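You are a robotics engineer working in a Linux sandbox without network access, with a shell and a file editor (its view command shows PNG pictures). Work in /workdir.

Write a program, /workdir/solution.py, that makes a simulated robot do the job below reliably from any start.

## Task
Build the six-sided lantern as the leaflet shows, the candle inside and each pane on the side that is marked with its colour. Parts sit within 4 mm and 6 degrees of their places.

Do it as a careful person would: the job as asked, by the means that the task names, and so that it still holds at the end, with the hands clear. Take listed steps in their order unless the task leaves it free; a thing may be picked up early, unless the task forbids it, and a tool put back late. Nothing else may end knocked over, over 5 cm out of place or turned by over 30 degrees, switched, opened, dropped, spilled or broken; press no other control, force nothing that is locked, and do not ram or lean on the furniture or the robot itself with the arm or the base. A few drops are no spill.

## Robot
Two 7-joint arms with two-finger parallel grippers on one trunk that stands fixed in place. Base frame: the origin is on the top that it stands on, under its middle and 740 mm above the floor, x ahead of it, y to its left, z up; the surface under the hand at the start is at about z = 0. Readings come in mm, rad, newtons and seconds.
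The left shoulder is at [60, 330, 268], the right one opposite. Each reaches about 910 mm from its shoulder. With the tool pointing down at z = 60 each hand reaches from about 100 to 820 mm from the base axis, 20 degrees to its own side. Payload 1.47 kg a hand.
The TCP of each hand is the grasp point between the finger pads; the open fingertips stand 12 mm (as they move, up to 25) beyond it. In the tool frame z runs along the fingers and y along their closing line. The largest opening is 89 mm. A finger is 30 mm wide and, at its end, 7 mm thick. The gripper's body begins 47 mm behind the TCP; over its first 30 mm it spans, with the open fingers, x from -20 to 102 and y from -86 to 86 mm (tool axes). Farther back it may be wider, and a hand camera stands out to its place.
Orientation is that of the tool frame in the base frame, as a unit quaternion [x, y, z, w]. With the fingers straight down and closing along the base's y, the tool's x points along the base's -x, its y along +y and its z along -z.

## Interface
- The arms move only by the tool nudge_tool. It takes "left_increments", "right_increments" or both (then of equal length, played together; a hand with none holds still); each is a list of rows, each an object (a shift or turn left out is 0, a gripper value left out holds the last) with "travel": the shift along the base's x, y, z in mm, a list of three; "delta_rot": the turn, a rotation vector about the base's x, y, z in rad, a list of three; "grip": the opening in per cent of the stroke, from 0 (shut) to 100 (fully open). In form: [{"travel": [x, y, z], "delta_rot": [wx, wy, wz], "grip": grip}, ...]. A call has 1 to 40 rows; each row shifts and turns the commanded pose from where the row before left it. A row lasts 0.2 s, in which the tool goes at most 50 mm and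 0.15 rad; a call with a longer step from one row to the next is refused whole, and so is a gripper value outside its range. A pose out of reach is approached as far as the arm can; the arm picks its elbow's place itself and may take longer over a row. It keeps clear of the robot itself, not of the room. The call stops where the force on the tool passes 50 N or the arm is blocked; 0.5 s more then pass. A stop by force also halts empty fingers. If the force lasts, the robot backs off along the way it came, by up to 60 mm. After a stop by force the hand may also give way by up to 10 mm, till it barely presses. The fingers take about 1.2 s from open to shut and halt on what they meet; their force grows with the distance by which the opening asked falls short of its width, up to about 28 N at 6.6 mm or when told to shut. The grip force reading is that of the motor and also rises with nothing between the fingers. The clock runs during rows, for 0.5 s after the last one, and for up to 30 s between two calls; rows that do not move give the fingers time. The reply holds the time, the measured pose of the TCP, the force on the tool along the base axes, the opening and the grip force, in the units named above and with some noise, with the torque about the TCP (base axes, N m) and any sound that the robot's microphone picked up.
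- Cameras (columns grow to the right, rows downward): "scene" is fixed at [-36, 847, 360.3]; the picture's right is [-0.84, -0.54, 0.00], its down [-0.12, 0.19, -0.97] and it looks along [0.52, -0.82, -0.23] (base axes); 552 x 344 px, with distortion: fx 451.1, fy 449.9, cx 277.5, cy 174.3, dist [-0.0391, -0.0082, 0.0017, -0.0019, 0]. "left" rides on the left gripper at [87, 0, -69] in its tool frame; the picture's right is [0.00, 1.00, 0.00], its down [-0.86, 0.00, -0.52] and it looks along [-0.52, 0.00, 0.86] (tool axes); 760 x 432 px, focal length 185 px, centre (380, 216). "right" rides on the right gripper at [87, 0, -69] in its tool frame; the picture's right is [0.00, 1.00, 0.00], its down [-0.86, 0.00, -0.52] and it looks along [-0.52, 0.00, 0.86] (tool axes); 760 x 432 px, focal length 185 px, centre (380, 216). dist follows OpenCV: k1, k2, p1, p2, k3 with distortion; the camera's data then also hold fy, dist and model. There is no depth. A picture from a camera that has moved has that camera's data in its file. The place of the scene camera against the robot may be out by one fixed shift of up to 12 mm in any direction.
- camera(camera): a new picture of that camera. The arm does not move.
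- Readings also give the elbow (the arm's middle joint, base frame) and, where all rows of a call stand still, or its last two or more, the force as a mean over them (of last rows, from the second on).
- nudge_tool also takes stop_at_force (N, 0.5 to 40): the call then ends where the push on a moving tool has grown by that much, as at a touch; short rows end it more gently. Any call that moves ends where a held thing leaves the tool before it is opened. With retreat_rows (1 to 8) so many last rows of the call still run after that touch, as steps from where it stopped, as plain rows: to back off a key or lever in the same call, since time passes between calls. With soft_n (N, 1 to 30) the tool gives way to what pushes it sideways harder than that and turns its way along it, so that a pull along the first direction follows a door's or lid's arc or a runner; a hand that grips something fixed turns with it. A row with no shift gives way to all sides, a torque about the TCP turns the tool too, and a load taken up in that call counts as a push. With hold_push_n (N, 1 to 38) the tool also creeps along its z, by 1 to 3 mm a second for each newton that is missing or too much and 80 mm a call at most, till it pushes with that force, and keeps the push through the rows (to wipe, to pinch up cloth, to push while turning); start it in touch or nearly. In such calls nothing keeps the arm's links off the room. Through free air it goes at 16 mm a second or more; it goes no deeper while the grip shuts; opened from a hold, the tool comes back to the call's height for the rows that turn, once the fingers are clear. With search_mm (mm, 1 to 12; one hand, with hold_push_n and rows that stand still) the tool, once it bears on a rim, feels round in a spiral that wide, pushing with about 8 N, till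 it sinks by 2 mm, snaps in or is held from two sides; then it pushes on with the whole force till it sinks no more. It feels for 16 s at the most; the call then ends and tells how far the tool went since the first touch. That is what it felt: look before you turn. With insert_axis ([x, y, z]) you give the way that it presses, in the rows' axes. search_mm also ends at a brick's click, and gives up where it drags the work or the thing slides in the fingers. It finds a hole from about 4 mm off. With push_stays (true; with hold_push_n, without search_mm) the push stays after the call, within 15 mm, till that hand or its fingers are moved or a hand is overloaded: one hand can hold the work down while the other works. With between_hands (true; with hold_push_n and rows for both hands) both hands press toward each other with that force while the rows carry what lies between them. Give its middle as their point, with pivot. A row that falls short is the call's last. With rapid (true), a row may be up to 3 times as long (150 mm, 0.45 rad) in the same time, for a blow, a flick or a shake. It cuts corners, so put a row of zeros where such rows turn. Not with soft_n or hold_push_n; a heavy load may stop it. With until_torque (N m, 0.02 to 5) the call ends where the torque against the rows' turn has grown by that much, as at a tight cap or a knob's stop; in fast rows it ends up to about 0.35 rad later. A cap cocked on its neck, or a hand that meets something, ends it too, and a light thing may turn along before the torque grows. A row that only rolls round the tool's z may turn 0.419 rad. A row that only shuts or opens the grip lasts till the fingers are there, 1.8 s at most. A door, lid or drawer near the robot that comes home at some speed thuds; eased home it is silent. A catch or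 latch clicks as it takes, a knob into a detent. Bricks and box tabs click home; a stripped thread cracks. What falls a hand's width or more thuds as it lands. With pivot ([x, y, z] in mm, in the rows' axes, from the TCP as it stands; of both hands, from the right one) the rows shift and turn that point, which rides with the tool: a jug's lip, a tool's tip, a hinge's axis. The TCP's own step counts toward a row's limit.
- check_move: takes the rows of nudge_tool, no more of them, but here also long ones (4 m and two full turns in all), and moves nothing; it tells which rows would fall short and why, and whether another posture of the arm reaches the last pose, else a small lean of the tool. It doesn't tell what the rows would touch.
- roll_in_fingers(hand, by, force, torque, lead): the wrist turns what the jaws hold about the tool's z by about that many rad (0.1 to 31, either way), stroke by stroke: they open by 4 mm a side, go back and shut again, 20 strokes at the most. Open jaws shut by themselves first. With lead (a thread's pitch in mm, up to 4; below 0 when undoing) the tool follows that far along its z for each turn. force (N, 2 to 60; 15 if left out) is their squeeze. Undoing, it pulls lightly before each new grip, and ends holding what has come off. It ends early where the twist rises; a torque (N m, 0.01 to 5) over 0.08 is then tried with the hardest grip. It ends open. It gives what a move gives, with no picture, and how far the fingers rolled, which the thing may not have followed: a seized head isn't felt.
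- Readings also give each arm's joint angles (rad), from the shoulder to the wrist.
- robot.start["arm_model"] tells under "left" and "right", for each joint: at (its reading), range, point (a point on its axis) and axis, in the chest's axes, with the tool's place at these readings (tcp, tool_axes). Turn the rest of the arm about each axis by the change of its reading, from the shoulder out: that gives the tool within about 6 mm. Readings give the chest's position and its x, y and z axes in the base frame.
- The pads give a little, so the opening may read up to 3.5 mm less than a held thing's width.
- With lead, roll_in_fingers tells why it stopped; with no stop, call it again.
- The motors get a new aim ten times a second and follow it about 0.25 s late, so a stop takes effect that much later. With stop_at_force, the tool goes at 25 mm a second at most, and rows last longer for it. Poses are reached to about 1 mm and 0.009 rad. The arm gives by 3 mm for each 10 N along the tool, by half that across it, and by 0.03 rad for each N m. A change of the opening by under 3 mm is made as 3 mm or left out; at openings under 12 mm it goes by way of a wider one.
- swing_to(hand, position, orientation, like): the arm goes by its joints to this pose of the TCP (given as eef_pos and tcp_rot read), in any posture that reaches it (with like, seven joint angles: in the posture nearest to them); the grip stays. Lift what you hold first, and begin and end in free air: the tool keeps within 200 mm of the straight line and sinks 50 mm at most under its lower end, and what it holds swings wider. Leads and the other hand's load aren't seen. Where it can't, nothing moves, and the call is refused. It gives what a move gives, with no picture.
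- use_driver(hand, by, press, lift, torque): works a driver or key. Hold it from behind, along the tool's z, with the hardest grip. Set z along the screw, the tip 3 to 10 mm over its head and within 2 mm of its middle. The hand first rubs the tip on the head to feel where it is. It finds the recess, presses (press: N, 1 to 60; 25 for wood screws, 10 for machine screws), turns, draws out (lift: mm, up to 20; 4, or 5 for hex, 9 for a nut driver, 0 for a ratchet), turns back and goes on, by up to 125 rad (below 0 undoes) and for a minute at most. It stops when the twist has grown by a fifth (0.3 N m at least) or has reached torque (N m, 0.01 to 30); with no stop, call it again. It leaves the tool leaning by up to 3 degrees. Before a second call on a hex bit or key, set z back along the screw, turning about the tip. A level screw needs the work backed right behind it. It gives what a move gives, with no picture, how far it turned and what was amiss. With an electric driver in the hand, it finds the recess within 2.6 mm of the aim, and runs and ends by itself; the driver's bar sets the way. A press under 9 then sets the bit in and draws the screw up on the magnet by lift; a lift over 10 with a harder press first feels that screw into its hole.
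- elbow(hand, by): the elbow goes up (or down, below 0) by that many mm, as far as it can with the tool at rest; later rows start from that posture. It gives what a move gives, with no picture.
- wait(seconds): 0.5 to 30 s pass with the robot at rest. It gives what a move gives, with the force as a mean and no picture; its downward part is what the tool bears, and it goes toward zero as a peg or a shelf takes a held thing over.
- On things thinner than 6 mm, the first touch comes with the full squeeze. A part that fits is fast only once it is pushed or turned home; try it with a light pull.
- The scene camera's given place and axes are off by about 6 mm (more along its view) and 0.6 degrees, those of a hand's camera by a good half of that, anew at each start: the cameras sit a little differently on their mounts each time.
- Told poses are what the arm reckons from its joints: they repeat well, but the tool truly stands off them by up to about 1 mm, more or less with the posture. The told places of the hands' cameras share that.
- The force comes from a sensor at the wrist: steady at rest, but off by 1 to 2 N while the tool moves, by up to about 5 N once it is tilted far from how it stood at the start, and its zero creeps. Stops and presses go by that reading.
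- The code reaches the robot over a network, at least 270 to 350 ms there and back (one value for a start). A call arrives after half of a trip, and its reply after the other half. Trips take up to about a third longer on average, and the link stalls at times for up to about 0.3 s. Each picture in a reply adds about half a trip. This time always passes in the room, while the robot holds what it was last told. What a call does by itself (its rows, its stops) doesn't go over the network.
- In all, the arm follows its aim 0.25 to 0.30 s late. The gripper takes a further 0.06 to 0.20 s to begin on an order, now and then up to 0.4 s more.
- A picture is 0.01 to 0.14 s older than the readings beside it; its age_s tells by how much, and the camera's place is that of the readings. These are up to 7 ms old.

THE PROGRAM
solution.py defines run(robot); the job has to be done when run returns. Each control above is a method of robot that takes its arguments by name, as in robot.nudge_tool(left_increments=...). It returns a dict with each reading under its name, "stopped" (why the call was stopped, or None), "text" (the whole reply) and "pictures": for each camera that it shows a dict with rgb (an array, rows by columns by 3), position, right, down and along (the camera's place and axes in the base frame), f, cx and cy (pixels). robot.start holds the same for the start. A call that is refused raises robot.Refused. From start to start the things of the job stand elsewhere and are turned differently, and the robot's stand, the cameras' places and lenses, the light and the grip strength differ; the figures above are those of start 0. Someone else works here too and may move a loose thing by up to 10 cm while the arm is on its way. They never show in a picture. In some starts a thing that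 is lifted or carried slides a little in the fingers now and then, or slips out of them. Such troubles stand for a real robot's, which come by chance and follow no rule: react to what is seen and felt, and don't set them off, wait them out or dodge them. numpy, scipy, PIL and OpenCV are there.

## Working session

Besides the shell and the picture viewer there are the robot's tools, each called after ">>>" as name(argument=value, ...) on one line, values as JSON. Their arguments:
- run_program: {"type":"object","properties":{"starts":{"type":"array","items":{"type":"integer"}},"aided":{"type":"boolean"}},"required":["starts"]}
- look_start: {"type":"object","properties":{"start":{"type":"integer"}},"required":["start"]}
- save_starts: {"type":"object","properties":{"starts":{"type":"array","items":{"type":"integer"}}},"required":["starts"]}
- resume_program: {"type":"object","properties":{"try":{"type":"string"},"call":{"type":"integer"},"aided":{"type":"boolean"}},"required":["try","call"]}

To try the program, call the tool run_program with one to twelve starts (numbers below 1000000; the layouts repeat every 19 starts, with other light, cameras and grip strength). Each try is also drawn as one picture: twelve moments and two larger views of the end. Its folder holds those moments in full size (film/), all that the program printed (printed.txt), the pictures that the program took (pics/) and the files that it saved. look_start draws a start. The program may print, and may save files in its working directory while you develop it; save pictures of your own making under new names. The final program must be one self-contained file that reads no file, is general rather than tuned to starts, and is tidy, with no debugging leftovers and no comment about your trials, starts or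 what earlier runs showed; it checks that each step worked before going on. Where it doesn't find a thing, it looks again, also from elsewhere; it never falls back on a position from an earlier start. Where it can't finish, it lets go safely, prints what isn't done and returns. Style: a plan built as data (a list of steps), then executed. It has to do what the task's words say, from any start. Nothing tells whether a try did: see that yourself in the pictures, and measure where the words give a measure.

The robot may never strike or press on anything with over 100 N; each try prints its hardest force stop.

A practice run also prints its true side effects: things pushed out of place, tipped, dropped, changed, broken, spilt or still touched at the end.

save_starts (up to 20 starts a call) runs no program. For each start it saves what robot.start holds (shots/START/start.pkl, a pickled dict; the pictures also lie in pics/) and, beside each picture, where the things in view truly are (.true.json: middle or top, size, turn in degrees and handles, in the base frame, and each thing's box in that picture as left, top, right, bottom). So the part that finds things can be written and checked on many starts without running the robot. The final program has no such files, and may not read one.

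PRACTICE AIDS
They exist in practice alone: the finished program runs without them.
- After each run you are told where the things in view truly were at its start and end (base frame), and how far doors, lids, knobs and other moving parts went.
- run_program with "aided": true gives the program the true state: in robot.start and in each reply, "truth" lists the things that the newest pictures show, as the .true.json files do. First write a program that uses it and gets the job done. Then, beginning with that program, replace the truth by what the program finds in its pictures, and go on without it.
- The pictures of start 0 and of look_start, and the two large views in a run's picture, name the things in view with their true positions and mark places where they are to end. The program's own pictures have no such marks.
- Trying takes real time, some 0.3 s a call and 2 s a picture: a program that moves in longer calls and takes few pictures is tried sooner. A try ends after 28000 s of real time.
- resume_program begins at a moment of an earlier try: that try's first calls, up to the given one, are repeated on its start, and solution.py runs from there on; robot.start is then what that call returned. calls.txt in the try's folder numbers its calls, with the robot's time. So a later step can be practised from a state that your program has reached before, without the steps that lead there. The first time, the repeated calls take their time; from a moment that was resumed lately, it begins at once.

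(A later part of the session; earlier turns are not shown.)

```bash
cd /workdir && sed -n 420,900p solution.py
```

```text
    """Fits a shape to the first view, and checks that in the others, which may show it a few mm away."""
    fits = [fit(views[:1], shape, at, others, 20 * freedom, reaches=(4, 2.5, 1.5, 1, 1))]
    for view in views[1:]:
        fits.append(fit([view], shape, snap([view], shape, [fits[0].at], others, 5 * freedom), others, 4 * freedom))
    count = sum(found.count for found in fits)
    return Fit(fits[0].at, sum(found.share * found.count for found in fits) / max(1, count), count)


def fit_mount(sightings, shape):
    """Finds a camera's mount from its views of a shape on the table, each with the place where it seemed to be."""
    views = [view for view, _ in sightings]
    effects = np.vstack([np.hstack([np.eye(3, 2), -view.camera[:3, :3]]) for view in views])
    x, y, *shift = np.linalg.lstsq(effects, np.hstack([at[:3, 3] for _, at in sightings]), rcond=None)[0]
    for view in views:
        view.mount = view.mount @ place(*shift)
    at = place(x, y, 0, yaw_of(sightings[-1][1]))
    return fit(views, shape, at, Shape(), ON_TABLE, np.array([3, 3, 3, 0.6, 0.6, 0.6]), (4, 2.5, 1.5, 1, 1))


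# ---------------------------------------------------------------- colours

# Ranges of log(red / green), log(green / blue) and log(green), each taken against the table's, and perhaps of
# log(green) against its surroundings.
TONES = {
    "table": [(-0.08, 0.07), (-0.1, 0.12), (-9, 0.16)],
    "cream": [(-0.15, 0.08), (-0.08, 0.25), (0.16, 9)],
    "pale": [(-0.15, 0.12), (-0.08, 0.33), (-9, 9), (0.12, 9)],
    "wood": [(0.08, 0.38), (0.02, 0.33), (-9, -0.2)],
    "warm": [(0.09, 0.36), (0.3, 0.72), (-9, 9)],
    "brass": [(0.08, 0.6), (0.55, 9), (-9, 9)],
    "green": [(-9, -0.06), (0.1, 9), (-9, 9)],
    "blue": [(-9, 0.1), (-9, -0.14), (-9, 9)],
    "orange": [(0.34, 9), (0.05, 9), (-9, 9)],
    "peach": [(0.12, 0.5), (0.2, 0.8), (-0.03, 9)],
}
COLOURS = ("blue", "green", "orange")
MARK_TONES = ("blue", "green", "peach")
BLENDS = {"glass": COLOURS, "mark": MARK_TONES}
WORK_AREA = np.array([(40.0, -520.0), (640.0, 660.0)])


class Tones:
    """The colours in a view, freed of the camera's cast."""

    def __init__(self, view):
        self.view, self.maps = view, {}
        table = block(range(100, 520, 20), range(-300, 460, 20), [0])
        table = table[view.shows(table, Shape(), Shape())]
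        white = np.median(view.sample(view.pixels(table)[None])[0], 0) if len(table) else view.rgb.mean((0, 1))
        smooth = cv2.GaussianBlur(np.float32(view.rgb), (0, 0), 0.6)
        red, green, blue = np.moveaxis(np.log((smooth + 4) / (white + 4)), 2, 0)
        around = np.log((cv2.medianBlur(view.rgb[..., 1].copy(), 91) + 4.0) / (white[1] + 4))
        self.ratios = np.float16(np.dstack([red - green, green - blue, green, green - around]))
        rows, columns = np.mgrid[2:view.rgb.shape[0]:4, 2:view.rgb.shape[1]:4]
        rays = np.dstack([(np.dstack([columns, rows]) - view.centre) / view.focal, np.ones(rows.shape)])
        covered = view.hidden(apply(view.camera, 400 * rays.reshape(-1, 3)), view.gripper, 2.0)
        self.clear = cv2.resize(np.uint8(~covered).reshape(rows.shape), view.rgb.shape[1::-1])

    def likeness(self, colour):
        """From 0 to 1 for each pixel."""
        if colour in BLENDS:
            return np.max([self.likeness(one) for one in BLENDS[colour]], 0)
        low, high = np.float32(TONES[colour]).T
        ratios = self.ratios[..., :len(low)]
        return np.clip(np.minimum(ratios - low, high - ratios).min(2) / 0.08 + 0.5, 0, 1)

    def votes(self, colour, points):
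        """1 where a point shows that colour, -1 where it shows another, 0 where it is out of sight."""
        if colour not in self.maps:
            self.maps[colour] = np.int16(100 * (2 * self.likeness(colour) - 1) * self.clear)
        return self.view.sample(self.view.pixels(points), self.maps[colour]) / 100


def likely_places(views, shape, area, yaws, count=6, cell=4.0, rim=32):
    """The places in the area where the views best show the shape's colours."""
    x, y = np.meshgrid(*(np.arange(low - rim * cell, high + rim * cell, cell) for low, high in area.T), indexing="ij")
    spots = [(colour, point, weight) for colour, points, weight in shape.patches for point in points]
    maps = {(colour, z): sum(view.tones.votes(colour, np.dstack([x, y, np.full(x.shape, z)])) for view in views)
            for colour, z in {(colour, point[2]) for colour, point, _ in spots}}
    rows, columns = np.array(x.shape) - 2 * rim
    score = np.zeros((len(yaws), rows, columns), np.float32)
    for layer, yaw in zip(score, yaws):
        cells = rim + np.rint(apply(place(yaw=yaw), [point for _, point, _ in spots]) / cell).astype(int)
        for (colour, point, weight), (i, j, _) in zip(spots, cells):
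            layer += weight * maps[colour, point[2]][i:i + rows, j:j + columns]
    found = []
    for _ in range(count):
        k, i, j = np.unravel_index(score.argmax(), score.shape)
        found.append(place(x[i + rim, j + rim], y[i + rim, j + rim], 0, yaws[k]))
        score[abs(yaws - yaws[k]) <= 15, max(0, i - 4):i + 5, max(0, j - 4):j + 5] = -np.inf
    return found


def colour_match(views, shape, at, others):
    """The share of the shape's patches in sight that show their colour."""
    total = seen = 0.0
    for view in views:
        for colour, points, weight in shape.patches:
            points = apply(at, points)
            points = points[view.shows(points, Shape(), others)]
            if len(points):
                total += weight * view.tones.votes(colour, points[None]).sum()
                seen += weight * len(points)
    return 0.5 + 0.5 * total / seen if seen else 0.0


def best_views(views, shape, at, others, count=4):
    """The views that show most of the shape, and show it largest."""
    def extent(view):
        points = apply(at, shape.outline(apply(inverse(at), view.camera[:3, 3]))[0][::3])
        points = points[view.shows(points, Shape().add(shape, at), others)]
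        return (1 / np.linalg.norm(points - view.camera[:3, 3], axis=1)).sum()
    return sorted(views, key=extent, reverse=True)[:count]


def colour_votes(views, colours, points, others):
    """For each colour, the share of the points in sight that show it."""
    votes = [[view.tones.votes(colour, points[None])[0][view.shows(points, Shape(), others)] for view in views]
             for colour in colours]
    return np.array([(np.hstack(some) + 1).sum() / max(2, 2 * len(np.hstack(some))) for some in votes])


def two_of_each(votes):
    """Gives six things two of each colour by their votes; None if another way to do so is nearly as good."""
    def total(order):
        return sum(vote[k] for vote, k in zip(votes, order))

    orders = sorted(set(permutations([0, 0, 1, 1, 2, 2])), key=total, reverse=True)
    if total(orders[0]) - total(orders[1]) < 0.3:
        return None
    return [COLOURS[k] for k in orders[0]]


# ---------------------------------------------------------------- a part that may lie anyhow

def unexplained(view, part, known):
    """Votes for each pixel: for the part's colour in patches of its size, unless a known part accounts for it."""
    likeness = cv2.morphologyEx(view.tones.likeness(part.tone), cv2.MORPH_CLOSE, np.ones((7, 7)))
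    breadth = int(2 * np.ptp(part.kind.shape.corners[:, 0]))
    votes = 2 * likeness - 0.7 - 1.3 * cv2.blur(likeness, (breadth, breadth)) ** 2
    for other in known:
        cover = np.zeros(votes.shape, np.uint8)
        for corners, _ in other.kind.standing.solids:
            cv2.fillConvexPoly(cover, cv2.convexHull(np.int32(view.pixels(apply(other.at, corners)).round())), 1)
        cover = cv2.dilate(cover, np.ones((3, 3))) > 0
        votes[cover] = np.maximum(votes[cover], 0) * (other.tone != part.tone)
    return votes * view.tones.clear


def blobs(views, maps, near, cell=8.0):
    """Yields the spots over the table that get most votes, by turns near a place and anywhere; more with more views."""
    steps = [np.arange(low, high, cell) for low, high in WORK_AREA.T] + [np.arange(cell / 2, 120, cell)]
    grid = np.stack(np.meshgrid(*steps, indexing="ij"), -1)
    rows = grid.reshape(len(grid), -1, 3)
    total = sum(view.sample(view.pixels(rows), votes) for view, votes in zip(views, maps)).reshape(grid.shape[:3])
    total = gaussian_filter(np.maximum(total, 0) ** 2, 1.5)
    close_by = np.linalg.norm(grid[..., :2] - near[:2, 3], axis=3) < 170
    for k in range(len(views) + 3):
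        spot = grid[np.unravel_index((total * (close_by | k % 2)).argmax(), total.shape)]
        total[np.linalg.norm((grid - spot) * [1, 1, 0.7], axis=3) < 40] = -1
        yield spot


def fill_blob(views, maps, shape, spot, aloft):
    """The place near a spot, up to that far over the table, in which the shape covers most votes, and those votes."""
    random = np.random.default_rng(0)
    points = random.uniform(shape.corners.min(0), shape.corners.max(0), (1000, 3))
    points = points[shape.clearance(points) < 0][:80]
    middle = points.mean(0)
    turns, spots = Rotation.from_quat(random.normal(size=(3000, 4))), random.normal(spot, 10, (3000, 3))
    for size in np.geomspace(1, 0.05, 12):
        cloud = (points - middle) @ turns.inv().as_matrix()
        spots[:, 2] = np.clip(spots[:, 2], -cloud[..., 2].min(1), aloft - cloud[..., 2].min(1))
        merit = np.zeros(len(spots))
        for view, votes in zip(views, maps):
            pixels = view.pixels(spots[:, None] + cloud)
            spread = pixels - pixels.mean(1, keepdims=True)
            area = np.sqrt(abs(np.linalg.det(spread.transpose(0, 2, 1) @ spread)))
            merit += area * view.sample(pixels, votes).mean(1)
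        best = np.argsort(-merit)[:12].repeat(40)
        at = frame(turns[best[0]].as_matrix(), spots[best[0]]) @ place(*-middle)
        turns = turns[best] * Rotation.from_rotvec(random.normal(0, 0.3 * size, (len(best), 3)))
        spots = random.normal(spots[best], 10 * size)
    return at, merit.max()


def end_for_end(at, length):
    return at @ twist([0, 0, length, 180, 0, 0])


def right_way_round(views, shape, at):
    """Shifts a round part along its axis, or turns it end for end, till its outline is what stands out in the views."""
    radius, length = shape.corners.max(0)[[0, 2]]
    along = np.arange(-25.0, length + 26)
    across = np.array([-radius - 4, *radius * np.linspace(-0.76, 0.76, 7), radius + 4])
    stands_out = 0
    for view in views:
        side = unit(np.cross(at[:3, 2], at[:3, 3] - view.camera[:3, 3]))
        points = at[:3, 3] + along[:, None, None] * at[:3, 2] + across[:, None] * side
        tones = np.log(view.sample(view.pixels(points)) + 8)
        change = tones[:, 1:-1, None] - tones[:, None, [0, -1]]
        change = np.linalg.norm(change - 0.7 * change.mean(3, keepdims=True), axis=3).min(2)
        stands_out = stands_out + np.tanh(change / 0.2) - 0.5
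    strip = block(across[1:-1], [0], along).reshape(-1, len(along), 3).swapaxes(0, 1)
    choices = [end @ place(z=by) for end in (np.eye(4), end_for_end(np.eye(4), length)) for by in range(-22, 23)]
    return at @ max(choices, key=lambda choice: stands_out[shape.clearance(apply(inverse(choice), strip)) < 0].sum())


def notch_contrast(view, at):
    """How much a post's top differs from its middle at the two notches that its grooves leave, and opposite them."""
    tones = np.log(view.sample(view.pixels(apply(at, [POST_MIDDLE] + NOTCHES))) + 8)
    return np.linalg.norm(tones[1:] - tones[0].mean(0), axis=2).mean(1) @ [1, 1, -1, -1]


def fit_loose(views, kind, at, others, reaches=(4, 2.5, 1.5, 1, 1)):
    """Fits a part that is free to lie any way, from about this place."""
    freedom = np.array([3, 3, 3, 3, 3, 3 * (not kind.rolls)])
    at = snap(views, kind.rough, [at], others, [0, 0, 6, 0, 0, 30 * (kind.name == "roof")], toll=2)
    found = fit(views, kind.rough, at, others, freedom, reaches=reaches)
    if kind.rolls and lean_of(found.at) > 45:
        turned = fit(views, kind.rough, right_way_round(views, kind.rough, found.at), others, freedom)
        return turned if turned.share > found.share - 0.15 else found
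    if found.at[2, 2] < -0.5 and kind.name != "roof":
        return fit(views, kind.rough, end_for_end(found.at, kind.rough.corners[:, 2].max()), others, freedom)
    return found


def worth_of(found, views, part, others):
    """How well a fit agrees with the views in edges and colour without lying inside other parts; 1.5 at best."""
    points = apply(found.at, part.kind.rough.filling)
    inside = (others.clearance(points) < -1.5) & (points[:, 2] > DECK + 3)
    colour = colour_votes(views, [part.tone], points, others)[0]
    return found.share * found.count / (found.count + 25) + 0.5 * colour - 2 * max(0, inside.mean() - 0.05)


def best_nearby(found, views, part, others, trials=24):
    """Fits a loose part again from places round the best one so far, since one fit may stick at wrong edges."""
    random, middle = np.random.default_rng(0), place(*part.kind.rough.filling.mean(0))
    for _ in range(trials):
        at = found.at @ middle @ twist(random.normal(0, [5, 5, 5, 7, 7, 7])) @ inverse(middle)
        found = max(found, fit_loose(views, part.kind, at, others), key=lambda one: worth_of(one, views, part, others))
    return found


def levelled(views, shape, at, others):
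    """Makes a part's edges level that are nearly so, if it then rests on the table or a deck and the views allow it."""
    def refit(at):
        return fit(views, shape, at, others, np.array([3, 3, 3, 0, 0, 0]), reaches=(1.5, 1, 1))

    found, middle = refit(at), place(*apply(at, shape.filling.mean(0)))
    for axis in (2, 0, 1):
        edge = found.at[:3, axis]
        tip = np.degrees(np.arcsin(edge[2].clip(-1, 1))) * unit(np.cross([0, 0, 1], edge))
        if abs(edge[2]) < 0.15:
            level = refit(middle @ twist([0, 0, 0, *tip]) @ inverse(middle) @ found.at)
            miss = min(np.array([0, DECK + 1]) - apply(level.at, shape.corners)[:, 2].min(), key=abs)
            if abs(miss) < 5 and level.share > found.share - 0.04:
                found = level._replace(at=raised(level.at, miss))
    return found.at


def turned_by_grooves(views, at, others):
    """Turns a post that is more or less upright about its axis, till its grooves are where the views show them."""
    above = [view for view in views if view.shows(apply(at, POST_MIDDLE), Shape(), others).all()
             and unit(apply(inverse(at), view.camera[:3, 3]) - [0, 0, POST_LENGTH])[2] > 0.5]
    turns = [at @ place(yaw=yaw) for yaw in range(0, 360, 4)]
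    at = max(turns, key=lambda at: sum(notch_contrast(view, at) for view in above))
    return fit(views, POST, at, others, np.array([1, 1, 1, 1, 1, 5])).at


# ---------------------------------------------------------------- a part in the fingers

def fit_in_hand(view, part, held, others):
    """The part's place in the tool frame if it has slid straight down or twisted, or None if it is not seen there."""
    shape, up = Shape().add(part.kind.shape, held), (view.tool @ held)[:3, 2]
    if part.colour:
        slides = np.arange(-34, 6, 0.5)
        strip = apply(view.tool @ held, block(np.arange(-24.5, 25), [0], [PANE_HEIGHT]))
        strip = strip[np.argsort(np.linalg.norm(strip - view.camera[:3, 3], axis=1))]
        line = np.vstack([strip, strip + strip[-1] - strip[0]]) + slides[:, None, None] * up
        likeness = view.tones.likeness(part.colour)
        votes = np.max([view.sample(view.pixels(line + y * view.tool[:3, 1]), likeness) for y in (-1, 0, 1)], 0)
        merit = votes[:, :len(strip)].mean(1) - votes[:, len(strip):].mean(1)
        if merit.max() < 0.3:
            return None
        at = frame(view.tool[:3, :3], view.tool[:3, 3] + slides[merit.argmax()] * up)
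        found = fit([view], shape, at, others, np.array([0, 1, 0, 0.3, 0, 0]), reaches=(1.5, 1, 1))
    else:
        twists = part.kind.name == "roof" or wrap(15 * round(heading_of(inverse(held)) / 15)) in GROOVE_IN_SIGHT
        starts = [frame(view.tool[:3, :3], view.tool[:3, 3] + slide * up) for slide in range(0, -33, -4)]
        at = snap([view], shape, starts, others, [0, 1.5, 2, 0, 0, 0], start_toll=0.4)
        at = snap([view], shape, [at], others, [0, 0, 1.5, 0, 3 * (part.kind.name != "candle"), 9 * twists], toll=3)
        found = fit([view], shape, at, others, np.array([0.5, 1, 3, 0.3, 0.3, 3 * twists]), reaches=(1.5, 1, 1))
    return inverse(view.tool) @ found.at @ held if found.share > 0.45 else None


def fit_from_two_sides(views, part, held):
    """The part's place in the tool frame of the first view, after any slide or swivel between the pads, or None."""
    tool, fingers, down = views[0].tool, views[0].gripper, -held[:3, 2]
    shape, starts = Shape().add(part.kind.rough, held), [tool]
    for swivels in np.array_split(np.arange(-45, 46, 3), 5):
        trials = [tool @ twist([*slide * down, 0, swivel, 0]) for slide in range(-6, 37, 6) for swivel in swivels]
        starts.append(snap(views, shape, trials, fingers, [8, 0, 4, 0, 0, 0]))
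    fits = [fit_loose(views, part.kind, at @ held, fingers, reaches=(2.5, 1.5, 1, 1)) for at in starts]
    found = max(fits, key=lambda found: found.share)
    return inverse(tool) @ found.at if found.share > 0.55 else None


# ---------------------------------------------------------------- moving

TOOL_DOWN = np.diag([-1.0, 1.0, -1.0, 1.0])
STROKE = 89.0
TRAVEL_HEIGHT = 280.0
MEETING = np.array([420.0, 0.0, 250.0])         # where the hands show and pass things to each other
LEAFLET_FOOT = 480.0        # the leaflet stands at least this far ahead, and leans back from there
TRUNK_ROOM = 150.0          # the least distance of an elbow from the trunk's axis
ELBOW_ROOM = 130.0          # what stands beside the robot is unknown, so the elbows stay this close or as they began
EXTRA_ROOMS = {0: 0, 60: 200, 300: 1500}        # how much farther out they may go if need be, and the cost of that


class Trouble(Exception):
    """A step did not go as planned."""


class NoWay(Trouble):
    """As things stand, a move cannot even be begun."""


def tool_at(spot, heading, z=None):
    """The tool pointing down at this spot, its camera looking along the heading."""
    return place(spot[0], spot[1], spot[2] if z is None else z, heading) @ TOOL_DOWN


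def nodded(angle):
    """Turns the tool about the line along which its fingers close, lifting its camera."""
    return twist([0, 0, 0, 0, angle, 0])


def heading_of(tool):
    _, _, z, w = Rotation.from_matrix((tool @ TOOL_DOWN)[:3, :3]).as_quat()
    return np.degrees(2 * np.arctan2(z, w))


def raised(at, by):
    return place(z=by) @ at


def at_height(at, z):
    return raised(at, z - at[2, 3])


def blend(a, b, share):
    turn = Rotation.from_matrix(b[:3, :3] @ a[:3, :3].T).as_rotvec()
    return frame(Rotation.from_rotvec(turn * share).as_matrix() @ a[:3, :3], a[:3, 3] + (b[:3, 3] - a[:3, 3]) * share)


def straight(a, b, step=40.0, turn=7.0):
    change = untwist(inverse(a) @ b)
    count = int(max(1, np.ceil(np.linalg.norm(change[:3]) / step), np.ceil(np.linalg.norm(change[3:]) / turn)))
    return [blend(a, b, (k + 1) / count) for k in range(count)]


def through(corners, **pace):
    return [at for a, b in zip(corners, corners[1:]) for at in straight(a, b, **pace)]


def drawn_back(at):
    return place(min(0.0, LEAFLET_FOOT - at[0, 3])) @ at


def way_out(at, height):
    """The corners of a path from a place up to that height, and back till the hand's load is clear of the leaflet."""
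    over = at_height(at, max(at[2, 3], height))
    return [at, over, drawn_back(over)]


def rows_along(start, path):
    return [{"travel": (b[:3, 3] - a[:3, 3]).tolist(),
             "delta_rot": Rotation.from_matrix(b[:3, :3] @ a[:3, :3].T).as_rotvec().tolist()}
            for a, b in zip([start] + path, path)]


class Arm:
    """The links of one arm. Like the robot, it follows a path with the least turning of its joints."""

    def __init__(self, model, chest):
        self.zero, self.limits = np.array(model["at"]), np.array(model["range"])
        self.points = np.add(model["point"], chest)
        self.axes = model["axis"] / np.linalg.norm(model["axis"], axis=1, keepdims=True)
        tool_axes = Rotation.from_matrix(np.transpose(model["tool_axes"])).as_matrix()
        self.tool = frame(tool_axes, np.add(model["tcp"], chest))

    def links(self, joints):
        """The tool's place, and a point on each joint's axis with that axis."""
        moved, points, axes = np.eye(4), [], []
        for point, axis, change in zip(self.points, self.axes, joints - self.zero):
            points.append(apply(moved, point))
            axes.append(moved[:3, :3] @ axis)
            turn = cv2.Rodrigues(axis * change)[0]
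            moved = moved @ frame(turn, point - turn @ point)
        return moved @ self.tool, np.array(points), np.array(axes)

    def solve(self, joints, goal):
        """The posture near this one that reaches the goal, or None."""
        for _ in range(30):
            tool, points, axes = self.links(joints)
            miss = np.r_[(goal[:3, 3] - tool[:3, 3]) / 1000, cv2.Rodrigues(goal[:3, :3] @ tool[:3, :3].T)[0].ravel()]
            if np.linalg.norm(miss) < 0.001:
                free = (joints > self.limits[:, 0] + 0.05) & (joints < self.limits[:, 1] - 0.05)
                easy = abs(joints[1]) < 1.2 and joints[3] > 0.7 and joints[5] > 0.4     # elbow up, elbow and wrist bent
                return joints if free.all() and easy and np.hypot(*points[3, :2]) > TRUNK_ROOM else None
            step = np.linalg.pinv(np.vstack([np.cross(axes, tool[:3, 3] - points).T / 1000, axes.T])) @ miss
            joints = joints + step / max(1, abs(step).max() / 0.2)
        return None

    def sticks_out(self, joints):
        """How far the elbow's housing stands out sideways past the shoulder."""
        _, points, axes = self.links(joints)
        outward, hub = np.sign(points[0, 1]), points[3] - 115 * axes[3]
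        rim = outward * hub[1] + 45 * np.hypot(axes[3, 0], axes[3, 2])
        return max(rim, outward * points[2, 1] + 60) - abs(points[0, 1])

    def follows(self, joints, path, room):
        """Whether the arm gets along the path from this posture with that much room for its elbow."""
        for goal in path:
            joints = self.solve(joints, goal)
            if joints is None or self.sticks_out(joints) > room:
                return False
        return True


class Hand:
    """One arm with its gripper and camera. Its places are those that its camera reckons with."""

    def __init__(self, robot, name, readings):
        self.robot, self.name, self.readings = robot, name, readings
        self.side = 1 if name == "left" else -1
        self.arm = Arm(robot.start["arm_model"][name], robot.start["chest position"])
        self.shoulder = self.arm.points[0, :2]
        self.mount = np.eye(4)
        self.offset = np.zeros(3)
        self.part = self.grasp = None                       # the part in the fingers, and how it was picked up
        self.known = self.seemed = self.held = None         # its place in the tool frame: see hold and has_slid
        self.elbow_room = max(ELBOW_ROOM, self.arm.sticks_out(np.array(self.read("joint angles"))))

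    def read(self, what):
        return self.readings[f"{self.name}_{what}"]

    @property
    def at(self):
        return frame(Rotation.from_quat(self.read("tcp_rot")).as_matrix(), self.offset + self.read("eef_pos"))

    def aside(self, by=330):
        return tool_at([430, self.side * by, 330], 180)

    def level(self, back):
        """The tool pointing across to the other hand's side, that far back from where it would pass a part."""
        return tool_at(MEETING + [0, self.side * (back - 40), 0], self.side * 90) @ nodded(90)

    def polar(self, at):
        x, y = at[:2, 3] - self.shoulder
        return np.hypot(x, y), np.degrees(np.arctan2(y, x))

    def wrist(self, at):
        """The wrist's turn from the middle of its range, where the camera looks back at the shoulder."""
        return wrap(heading_of(at) - self.polar(at)[1] - 180)

    def looking_at(self, at, wrist, z):
        """The tool over a place with the wrist turned by that much, so that its camera has a good view of it."""
        heading = self.polar(at)[1] + 180 - self.side * wrist
        return tool_at(at[:3, 3] + 30 * place(yaw=heading)[:3, 0], heading, z)

    def arc(self, a, b, step=40.0, turn=7.5):
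        """A path round the shoulder on which the wrist does not pass its stop."""
        ends = np.array([[*self.polar(at), at[2, 3], self.wrist(at)] for at in (a, b)])
        leans = [inverse(tool_at(at[:3, 3], heading_of(at))) @ at for at in (a, b)]
        radius, azimuth, z, wrist = ends[1] - ends[0]
        length = np.linalg.norm([radius, np.radians(azimuth) * ends[:, 0].max(), z])
        angle = np.hypot(azimuth + wrist, np.linalg.norm(untwist(inverse(leans[0]) @ leans[1])[3:]))
        count = int(max(1, np.ceil(length / step), np.ceil(angle / turn)))
        path = []
```

>>> run_program(starts=[86,87,88,90,91,92,93,94,101,107])

```text
start 86: the program ran to its end; ended at 893 s after 459 calls; force stops 0; side effects: none; picture: runs/042_start86/film.png
truly, at the start (base frame, mm): lantern plinth middle [368.0, 31.0, 11.0], turned -42.0 degrees; lantern post middle [194.0, 331.0, 70.0], turned -104.0 degrees; lantern post middle [180.0, 277.0, 70.0], turned -104.0 degrees; lantern post middle [167.0, 224.0, 70.0], turned -104.0 degrees; lantern post middle [252.0, 316.0, 70.0], turned -104.0 degrees; lantern post middle [238.0, 263.0, 70.0], turned -104.0 degrees; lantern post middle [225.0, 209.0, 70.0], turned -104.0 degrees; orange pane middle [242.0, -158.0, 62.0], turned -84.0 degrees; green pane middle [297.0, -153.0, 62.0], turned -84.0 degrees; blue pane middle [250.0, -242.0, 62.0], turned -84.0 degrees; orange pane middle [360.0, -231.0, 62.0], turned -84.0 degrees; green pane middle [348.0, -148.0, 62.0], turned -84.0 degrees; blue pane middle [305.0, -236.0, 62.0], turned -84.0 degrees; flameless votive middle [214.0, -41.0, 34.0], turned 155.0 degrees; lantern roof middle [415.0, 375.0, 51.0], turned -116.0 degrees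; leaflet middle [625.0, -124.0, 133.0], turned -90.0 degrees
truly, at the end (base frame, mm): lantern plinth middle [368.0, 31.0, 11.0], turned -42.0 degrees; lantern post middle [323.0, 71.0, 70.0], turned 138.0 degrees; lantern post middle [311.0, 12.0, 70.0], turned -162.0 degrees; lantern post middle [356.0, -27.0, 70.0], turned -102.0 degrees; lantern post middle [425.0, 50.0, 70.0], turned 19.0 degrees; lantern post middle [380.0, 90.0, 70.0], turned 78.0 degrees; lantern post middle [413.0, -9.0, 70.0], turned -43.0 degrees; orange pane middle [317.0, 42.0, 76.0], turned -102.0 degrees; green pane middle [333.0, -7.0, 76.0], turned -42.0 degrees; blue pane middle [384.0, -18.0, 76.0], turned -162.0 degrees; orange pane middle [419.0, 20.0, 76.0], turned -102.0 degrees; blue pane middle [351.0, 80.0, 76.0], turned -162.0 degrees; lantern roof middle [368.0, 30.0, 173.0], turned -162.0 degrees; pane holder middle [299.0, -195.0, 12.0], turned -84.0 degrees; leaflet middle [625.0, -124.0, 133.0], turned -90.0 degrees; post holder middle [209.0, 270.0, 11.0], turned -104.0 degrees
The lantern is built.

start 87: the program ran to its end; ended at 993 s after 511 calls; force stops 0; side effects: none; picture: runs/042_start87/film.png
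truly, at the start (base frame, mm): lantern plinth middle [206.0, -37.0, 11.0], turned 73.0 degrees; lantern post middle [289.0, 243.0, 70.0], turned -82.0 degrees; lantern post middle [297.0, 188.0, 70.0], turned -82.0 degrees; lantern post middle [305.0, 134.0, 70.0], turned -82.0 degrees; lantern post middle [348.0, 252.0, 70.0], turned -82.0 degrees; lantern post middle [356.0, 197.0, 70.0], turned -82.0 degrees; lantern post middle [364.0, 143.0, 70.0], turned -82.0 degrees; orange pane middle [269.0, -251.0, 62.0], turned -76.0 degrees; green pane middle [323.0, -238.0, 62.0], turned -76.0 degrees; blue pane middle [290.0, -332.0, 62.0], turned -76.0 degrees; orange pane middle [397.0, -305.0, 62.0], turned -76.0 degrees; green pane middle [373.0, -225.0, 62.0], turned -76.0 degrees; blue pane middle [343.0, -319.0, 62.0], turned -76.0 degrees; flameless votive middle [405.0, 43.0, 34.0], turned -82.0 degrees; lantern roof middle [535.0, 220.0, 51.0], turned 3.0 degrees; leaflet middle [580.0, -199.0, 133.0], turned -95.0 degrees
truly, at the end (base frame, mm): lantern plinth middle [206.0, -37.0, 11.0], turned 73.0 degrees; lantern post middle [247.0, -81.0, 70.0], turned -47.0 degrees; lantern post middle [189.0, -94.0, 70.0], turned -107.0 degrees; lantern post middle [265.0, -23.0, 70.0], turned 13.0 degrees; orange pane middle [218.0, -87.0, 76.0], turned -167.0 degrees; green pane middle [256.0, -52.0, 76.0], turned -106.0 degrees; lantern roof middle [206.0, -38.0, 173.0], turned -47.0 degrees; leaflet middle [580.0, -199.0, 133.0], turned -95.0 degrees; pane holder middle [331.0, -279.0, 12.0], turned -76.0 degrees; post holder middle [326.0, 193.0, 11.0], turned -82.0 degrees
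The lantern is built.

start 88: the program ran to its end; ended at 843 s after 435 calls; force stops 0; side effects: none; picture: runs/042_start88/film.png
truly, at the start (base frame, mm): lantern plinth middle [347.0, 21.0, 11.0], turned -101.0 degrees; lantern post middle [222.0, 305.0, 70.0], turned -73.0 degrees; lantern post middle [239.0, 252.0, 70.0], turned -73.0 degrees; lantern post middle [255.0, 199.0, 70.0], turned -73.0 degrees; lantern post middle [280.0, 322.0, 70.0], turned -73.0 degrees; lantern post middle [296.0, 270.0, 70.0], turned -73.0 degrees; lantern post middle [312.0, 217.0, 70.0], turned -73.0 degrees; orange pane middle [264.0, -172.0, 62.0], turned -81.0 degrees; green pane middle [319.0, -163.0, 62.0], turned -81.0 degrees; blue pane middle [278.0, -255.0, 62.0], turned -81.0 degrees; orange pane middle [387.0, -237.0, 62.0], turned -81.0 degrees; green pane middle [369.0, -155.0, 62.0], turned -81.0 degrees; blue pane middle [332.0, -246.0, 62.0], turned -81.0 degrees; flameless votive middle [200.0, 47.0, 34.0], turned -19.0 degrees; lantern roof middle [593.0, 288.0, 51.0], turned -41.0 degrees; leaflet middle [579.0, -77.0, 133.0], turned -99.0 degrees
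truly, at the end (base frame, mm): lantern plinth middle [347.0, 21.0, 11.0], turned -101.0 degrees; lantern post middle [290.0, 1.0, 70.0], turned -161.0 degrees; lantern post middle [301.0, 60.0, 70.0], turned 139.0 degrees; lantern post middle [335.0, -38.0, 70.0], turned -101.0 degrees; lantern post middle [358.0, 80.0, 70.0], turned 80.0 degrees; lantern post middle [392.0, -18.0, 70.0], turned -40.0 degrees; lantern post middle [403.0, 41.0, 70.0], turned 19.0 degrees; orange pane middle [363.0, -29.0, 76.0], turned -161.0 degrees; green pane middle [398.0, 12.0, 76.0], turned -101.0 degrees; orange pane middle [330.0, 70.0, 76.0], turned -161.0 degrees; green pane middle [295.0, 31.0, 76.0], turned -101.0 degrees; blue pane middle [312.0, -18.0, 76.0], turned -41.0 degrees; lantern roof middle [347.0, 20.0, 173.0], turned -101.0 degrees; pane holder middle [323.0, -205.0, 12.0], turned -81.0 degrees; post holder middle [267.0, 261.0, 11.0], turned -73.0 degrees; leaflet middle [579.0, -77.0, 133.0], turned -99.0 degrees
The lantern is built.

start 90: the program ran to its end; ended at 878 s after 451 calls; force stops 0; side effects: none; picture: runs/042_start90/film.png
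truly, at the start (base frame, mm): lantern plinth middle [260.0, -1.0, 11.0], turned 85.0 degrees; lantern post middle [280.0, 283.0, 70.0], turned -112.0 degrees; lantern post middle [259.0, 232.0, 70.0], turned -112.0 degrees; lantern post middle [239.0, 181.0, 70.0], turned -112.0 degrees; lantern post middle [336.0, 260.0, 70.0], turned -112.0 degrees; lantern post middle [315.0, 209.0, 70.0], turned -112.0 degrees; lantern post middle [294.0, 158.0, 70.0], turned -112.0 degrees; orange pane middle [279.0, -224.0, 62.0], turned -68.0 degrees; green pane middle [331.0, -203.0, 62.0], turned -68.0 degrees; blue pane middle [310.0, -302.0, 62.0], turned -68.0 degrees; orange pane middle [413.0, -261.0, 62.0], turned -68.0 degrees; green pane middle [378.0, -184.0, 62.0], turned -68.0 degrees; blue pane middle [362.0, -281.0, 62.0], turned -68.0 degrees; flameless votive middle [427.0, -94.0, 34.0], turned 175.0 degrees; lantern roof middle [532.0, 325.0, 51.0], turned 134.0 degrees; post holder middle [287.0, 220.0, 11.0], turned -112.0 degrees
truly, at the end (base frame, mm): lantern plinth middle [260.0, -1.0, 11.0], turned 85.0 degrees; lantern post middle [205.0, -26.0, 70.0], turned -154.0 degrees; lantern post middle [255.0, -60.0, 70.0], turned -94.0 degrees; lantern post middle [314.0, 25.0, 70.0], turned 26.0 degrees; lantern post middle [309.0, -35.0, 70.0], turned -34.0 degrees; orange pane middle [282.0, -47.0, 76.0], turned -155.0 degrees; green pane middle [312.0, -5.0, 76.0], turned -94.0 degrees; blue pane middle [230.0, -43.0, 76.0], turned 146.0 degrees; lantern roof middle [260.0, -2.0, 173.0], turned 85.0 degrees; pane holder middle [344.0, -243.0, 12.0], turned -68.0 degrees; post holder middle [287.0, 220.0, 11.0], turned -112.0 degrees; leaflet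 middle [582.0, -48.0, 133.0], turned -88.0 degrees
The lantern is built.

start 91: the program ran to its end; ended at 888 s after 453 calls; force stops 0; side effects: none; picture: runs/042_start91/film.png
truly, at the start (base frame, mm): lantern plinth middle [200.0, -16.0, 11.0], turned -12.0 degrees; lantern post middle [306.0, 285.0, 70.0], turned -122.0 degrees; lantern post middle [277.0, 239.0, 70.0], turned -122.0 degrees; lantern post middle [248.0, 192.0, 70.0], turned -122.0 degrees; lantern post middle [357.0, 254.0, 70.0], turned -122.0 degrees; lantern post middle [328.0, 207.0, 70.0], turned -122.0 degrees; lantern post middle [299.0, 160.0, 70.0], turned -122.0 degrees; orange pane middle [223.0, -163.0, 62.0], turned -120.0 degrees; green pane middle [271.0, -190.0, 62.0], turned -120.0 degrees; blue pane middle [181.0, -236.0, 62.0], turned -120.0 degrees; orange pane middle [277.0, -291.0, 62.0], turned -120.0 degrees; green pane middle [315.0, -216.0, 62.0], turned -120.0 degrees; blue pane middle [229.0, -263.0, 62.0], turned -120.0 degrees; flameless votive middle [389.0, 9.0, 34.0], turned 44.0 degrees; lantern roof middle [520.0, 326.0, 51.0], turned 45.0 degrees; pane holder middle [248.0, -226.0, 12.0], turned -120.0 degrees
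truly, at the end (base frame, mm): lantern plinth middle [200.0, -16.0, 11.0], turned -12.0 degrees; lantern post middle [161.0, -61.0, 70.0], turned -133.0 degrees; lantern post middle [142.0, -4.0, 70.0], turned 169.0 degrees; lantern post middle [182.0, 41.0, 70.0], turned 108.0 degrees; lantern post middle [219.0, -73.0, 70.0], turned -71.0 degrees; lantern post middle [259.0, -28.0, 70.0], turned -12.0 degrees; lantern post middle [241.0, 29.0, 70.0], turned 49.0 degrees; orange pane middle [250.0, 0.0, 76.0], turned -72.0 degrees; green pane middle [189.0, -67.0, 76.0], turned 168.0 degrees; blue pane middle [239.0, -50.0, 76.0], turned -133.0 degrees; green pane middle [211.0, 35.0, 76.0], turned 169.0 degrees; blue pane middle [162.0, 19.0, 76.0], turned -132.0 degrees; lantern roof middle [201.0, -17.0, 173.0], turned -11.0 degrees; post holder middle [302.0, 223.0, 11.0], turned -122.0 degrees; pane holder middle [248.0, -226.0, 12.0], turned -120.0 degrees; leaflet middle [657.0, -35.0, 133.0], turned -88.0 degrees
The lantern is built.

start 92: the program ran to its end; ended at 853 s after 432 calls; force stops 0; side effects: none; picture: runs/042_start92/film.png
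truly, at the start (base frame, mm): lantern plinth middle [290.0, 22.0, 11.0], turned 19.0 degrees; lantern post middle [271.0, 306.0, 70.0], turned -105.0 degrees; lantern post middle [257.0, 253.0, 70.0], turned -105.0 degrees; lantern post middle [243.0, 200.0, 70.0], turned -105.0 degrees; lantern post middle [329.0, 291.0, 70.0], turned -105.0 degrees; lantern post middle [315.0, 237.0, 70.0], turned -105.0 degrees; lantern post middle [301.0, 184.0, 70.0], turned -105.0 degrees; orange pane middle [188.0, -142.0, 62.0], turned -114.0 degrees; green pane middle [238.0, -164.0, 62.0], turned -114.0 degrees; orange pane middle [254.0, -264.0, 62.0], turned -114.0 degrees; green pane middle [285.0, -186.0, 62.0], turned -114.0 degrees; blue pane middle [204.0, -241.0, 62.0], turned -114.0 degrees; flameless votive middle [459.0, 84.0, 34.0], turned 147.0 degrees; lantern roof middle [506.0, 301.0, 51.0], turned 92.0 degrees; leaflet middle [629.0, -50.0, 133.0], turned -90.0 degrees; post holder middle [286.0, 245.0, 11.0], turned -105.0 degrees
truly, at the end (base frame, mm): lantern plinth middle [290.0, 22.0, 11.0], turned 19.0 degrees; lantern post middle [233.0, 2.0, 70.0], turned -161.0 degrees; lantern post middle [245.0, 61.0, 70.0], turned 139.0 degrees; lantern post middle [279.0, -37.0, 70.0], turned -101.0 degrees; lantern post middle [347.0, 41.0, 70.0], turned 19.0 degrees; lantern post middle [302.0, 80.0, 70.0], turned 79.0 degrees; lantern post middle [336.0, -18.0, 70.0], turned -41.0 degrees; orange pane middle [324.0, 60.0, 76.0], turned -41.0 degrees; green pane middle [307.0, -27.0, 76.0], turned -161.0 degrees; blue pane middle [341.0, 11.0, 76.0], turned -101.0 degrees; green pane middle [274.0, 71.0, 76.0], turned -162.0 degrees; blue pane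 middle [239.0, 32.0, 76.0], turned -101.0 degrees; lantern roof middle [291.0, 20.0, 173.0], turned 19.0 degrees; post holder middle [286.0, 245.0, 11.0], turned -105.0 degrees; pane holder middle [219.0, -202.0, 12.0], turned -114.0 degrees; leaflet middle [629.0, -50.0, 133.0], turned -90.0 degrees
The lantern is built.

start 93: the program ran to its end; ended at 1838 s after 877 calls; force stops 0; side effects: none; picture: runs/042_start93/film.png
truly, at the start (base frame, mm): lantern plinth middle [366.0, 42.0, 11.0], turned -26.0 degrees; lantern post middle [257.0, 358.0, 70.0], turned -103.0 degrees; lantern post middle [245.0, 304.0, 70.0], turned -103.0 degrees; lantern post middle [232.0, 250.0, 70.0], turned -103.0 degrees; lantern post middle [316.0, 344.0, 70.0], turned -103.0 degrees; lantern post middle [303.0, 290.0, 70.0], turned -103.0 degrees; lantern post middle [291.0, 237.0, 70.0], turned -103.0 degrees; orange pane middle [354.0, -127.0, 62.0], turned -93.0 degrees; green pane middle [408.0, -129.0, 62.0], turned -93.0 degrees; blue pane middle [350.0, -211.0, 62.0], turned -93.0 degrees; orange pane middle [460.0, -216.0, 62.0], turned -93.0 degrees; green pane middle [460.0, -132.0, 62.0], turned -93.0 degrees; blue pane middle [405.0, -213.0, 62.0], turned -93.0 degrees; flameless votive middle [221.0, 164.0, 34.0], turned -90.0 degrees; lantern roof middle [493.0, 341.0, 51.0], turned -30.0 degrees; pane holder middle [405.0, -171.0, 12.0], turned -93.0 degrees
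truly, at the end (base frame, mm): lantern plinth middle [367.0, 42.0, 11.0], turned -26.0 degrees; lantern post middle [371.0, -18.0, 70.0], turned -86.0 degrees; lantern post middle [313.0, 68.0, 70.0], turned 154.0 degrees; lantern post middle [317.0, 8.0, 70.0], turned -145.0 degrees; lantern post middle [417.0, 75.0, 70.0], turned 34.0 degrees; lantern post middle [363.0, 102.0, 70.0], turned 94.0 degrees; lantern post middle [421.0, 15.0, 70.0], turned -26.0 degrees; orange pane middle [315.0, 39.0, 76.0], turned -86.0 degrees; green pane middle [344.0, -4.0, 76.0], turned 154.0 degrees; blue pane middle [396.0, -1.0, 76.0], turned -146.0 degrees; orange pane middle [419.0, 46.0, 76.0], turned -86.0 degrees; green pane middle [390.0, 89.0, 76.0], turned 154.0 degrees; blue pane middle [338.0, 85.0, 76.0], turned -147.0 degrees; lantern roof middle [367.0, 41.0, 173.0], turned -86.0 degrees; post holder middle [274.0, 297.0, 11.0], turned -103.0 degrees; pane holder middle [404.0, -171.0, 12.0], turned -92.0 degrees
post: the left arm did not get there (stopped in row 16 (left hand): the held thing left the tool; the commanded pose is now the measured one)
post: the left arm did not get there (stopped in row 9 (left hand): the held thing left the tool; the commanded pose is now the measured one)
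The lantern is built.

start 94: the program ran to its end; ended at 917 s after 475 calls; force stops 0; side effects: none; picture: runs/042_start94/film.png
truly, at the start (base frame, mm): lantern plinth middle [177.0, -45.0, 11.0], turned -100.0 degrees; lantern post middle [197.0, 261.0, 70.0], turned -93.0 degrees; lantern post middle [194.0, 207.0, 70.0], turned -93.0 degrees; lantern post middle [191.0, 152.0, 70.0], turned -93.0 degrees; lantern post middle [257.0, 258.0, 70.0], turned -93.0 degrees; lantern post middle [254.0, 203.0, 70.0], turned -93.0 degrees; lantern post middle [251.0, 148.0, 70.0], turned -93.0 degrees; orange pane middle [419.0, -149.0, 62.0], turned -122.0 degrees; green pane middle [466.0, -179.0, 62.0], turned -122.0 degrees; blue pane middle [374.0, -220.0, 62.0], turned -122.0 degrees; orange pane middle [467.0, -279.0, 62.0], turned -122.0 degrees; green pane middle [509.0, -206.0, 62.0], turned -122.0 degrees; blue pane middle [421.0, -250.0, 62.0], turned -122.0 degrees; flameless votive middle [348.0, 46.0, 34.0], turned 75.0 degrees; lantern roof middle [582.0, 303.0, 51.0], turned 7.0 degrees; pane holder middle [442.0, -213.0, 12.0], turned -122.0 degrees
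truly, at the end (base frame, mm): lantern plinth middle [177.0, -45.0, 11.0], turned -100.0 degrees; lantern post middle [166.0, -104.0, 70.0], turned -100.0 degrees; lantern post middle [234.0, -25.0, 70.0], turned 19.0 degrees; lantern post middle [223.0, -84.0, 70.0], turned -41.0 degrees; orange pane middle [194.0, -94.0, 76.0], turned -160.0 degrees; green pane middle [228.0, -55.0, 76.0], turned -100.0 degrees; lantern roof middle [176.0, -46.0, 173.0], turned -40.0 degrees; pane holder middle [442.0, -213.0, 12.0], turned -122.0 degrees; post holder middle [224.0, 205.0, 11.0], turned -93.0 degrees; leaflet middle [662.0, -41.0, 133.0], turned -90.0 degrees
The lantern is built.

start 101: the program ran to its end; ended at 1087 s after 540 calls; force stops 0; side effects: none; picture: runs/042_start101/film.png
truly, at the start (base frame, mm): lantern plinth middle [409.0, -72.0, 11.0], turned 174.0 degrees; lantern post middle [284.0, 264.0, 70.0], turned -82.0 degrees; lantern post middle [293.0, 210.0, 70.0], turned -82.0 degrees; lantern post middle [301.0, 155.0, 70.0], turned -82.0 degrees; lantern post middle [344.0, 273.0, 70.0], turned -82.0 degrees; lantern post middle [352.0, 219.0, 70.0], turned -82.0 degrees; lantern post middle [360.0, 164.0, 70.0], turned -82.0 degrees; orange pane middle [265.0, -212.0, 62.0], turned -113.0 degrees; green pane middle [316.0, -233.0, 62.0], turned -113.0 degrees; blue pane middle [232.0, -289.0, 62.0], turned -113.0 degrees; orange pane middle [333.0, -332.0, 62.0], turned -113.0 degrees; green pane middle [363.0, -254.0, 62.0], turned -113.0 degrees; blue pane middle [283.0, -311.0, 62.0], turned -113.0 degrees; flameless votive middle [118.0, 237.0, 34.0], turned 164.0 degrees; lantern roof middle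 [567.0, 306.0, 51.0], turned -74.0 degrees; leaflet middle [644.0, -83.0, 133.0], turned -81.0 degrees
truly, at the end (base frame, mm): lantern plinth middle [409.0, -72.0, 11.0], turned 174.0 degrees; lantern post middle [349.0, -65.0, 70.0], turned 174.0 degrees; lantern post middle [384.0, -16.0, 70.0], turned 114.0 degrees; lantern post middle [433.0, -127.0, 70.0], turned -66.0 degrees; lantern post middle [373.0, -120.0, 70.0], turned -126.0 degrees; lantern post middle [469.0, -78.0, 70.0], turned -6.0 degrees; orange pane middle [361.0, -93.0, 76.0], turned -66.0 degrees; green pane middle [404.0, -124.0, 76.0], turned 174.0 degrees; blue pane middle [451.0, -103.0, 76.0], turned -126.0 degrees; blue pane middle [367.0, -41.0, 76.0], turned -126.0 degrees; lantern roof middle [409.0, -72.0, 173.0], turned -126.0 degrees; pane holder middle [297.0, -271.0, 12.0], turned -113.0 degrees; post holder middle [322.0, 214.0, 11.0], turned -81.0 degrees; leaflet middle [644.0, -83.0, 133.0], turned -81.0 degrees
candle: the left arm cannot get there with this grip
The lantern is built.

start 107: the program ran to its end; ended at 914 s after 461 calls; force stops 0; side effects: none; picture: runs/042_start107/film.png
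truly, at the start (base frame, mm): lantern plinth middle [347.0, 21.0, 11.0], turned -101.0 degrees; lantern post middle [222.0, 305.0, 70.0], turned -73.0 degrees; lantern post middle [239.0, 252.0, 70.0], turned -73.0 degrees; lantern post middle [255.0, 199.0, 70.0], turned -73.0 degrees; lantern post middle [280.0, 322.0, 70.0], turned -73.0 degrees; lantern post middle [296.0, 270.0, 70.0], turned -73.0 degrees; lantern post middle [312.0, 217.0, 70.0], turned -73.0 degrees; orange pane middle [264.0, -172.0, 62.0], turned -81.0 degrees; green pane middle [319.0, -163.0, 62.0], turned -81.0 degrees; blue pane middle [278.0, -255.0, 62.0], turned -81.0 degrees; orange pane middle [387.0, -237.0, 62.0], turned -81.0 degrees; green pane middle [369.0, -155.0, 62.0], turned -81.0 degrees; blue pane middle [332.0, -246.0, 62.0], turned -81.0 degrees; flameless votive middle [200.0, 47.0, 34.0], turned -19.0 degrees; lantern roof middle [593.0, 288.0, 51.0], turned -41.0 degrees; pane holder middle [324.0, -205.0, 12.0], turned -81.0 degrees
truly, at the end (base frame, mm): lantern plinth middle [347.0, 21.0, 11.0], turned -101.0 degrees; lantern post middle [290.0, 2.0, 70.0], turned -160.0 degrees; lantern post middle [301.0, 61.0, 70.0], turned 139.0 degrees; lantern post middle [335.0, -38.0, 70.0], turned -101.0 degrees; lantern post middle [392.0, -18.0, 70.0], turned -41.0 degrees; lantern post middle [403.0, 41.0, 70.0], turned 19.0 degrees; orange pane middle [364.0, -28.0, 76.0], turned -161.0 degrees; green pane middle [398.0, 12.0, 76.0], turned -101.0 degrees; green pane middle [296.0, 32.0, 76.0], turned -101.0 degrees; blue pane middle [313.0, -18.0, 76.0], turned -41.0 degrees; lantern roof middle [347.0, 21.0, 173.0], turned -101.0 degrees; pane holder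 middle [324.0, -205.0, 12.0], turned -81.0 degrees; post holder middle [267.0, 261.0, 11.0], turned -73.0 degrees; leaflet middle [579.0, -77.0, 133.0], turned -99.0 degrees
The lantern is built.
```

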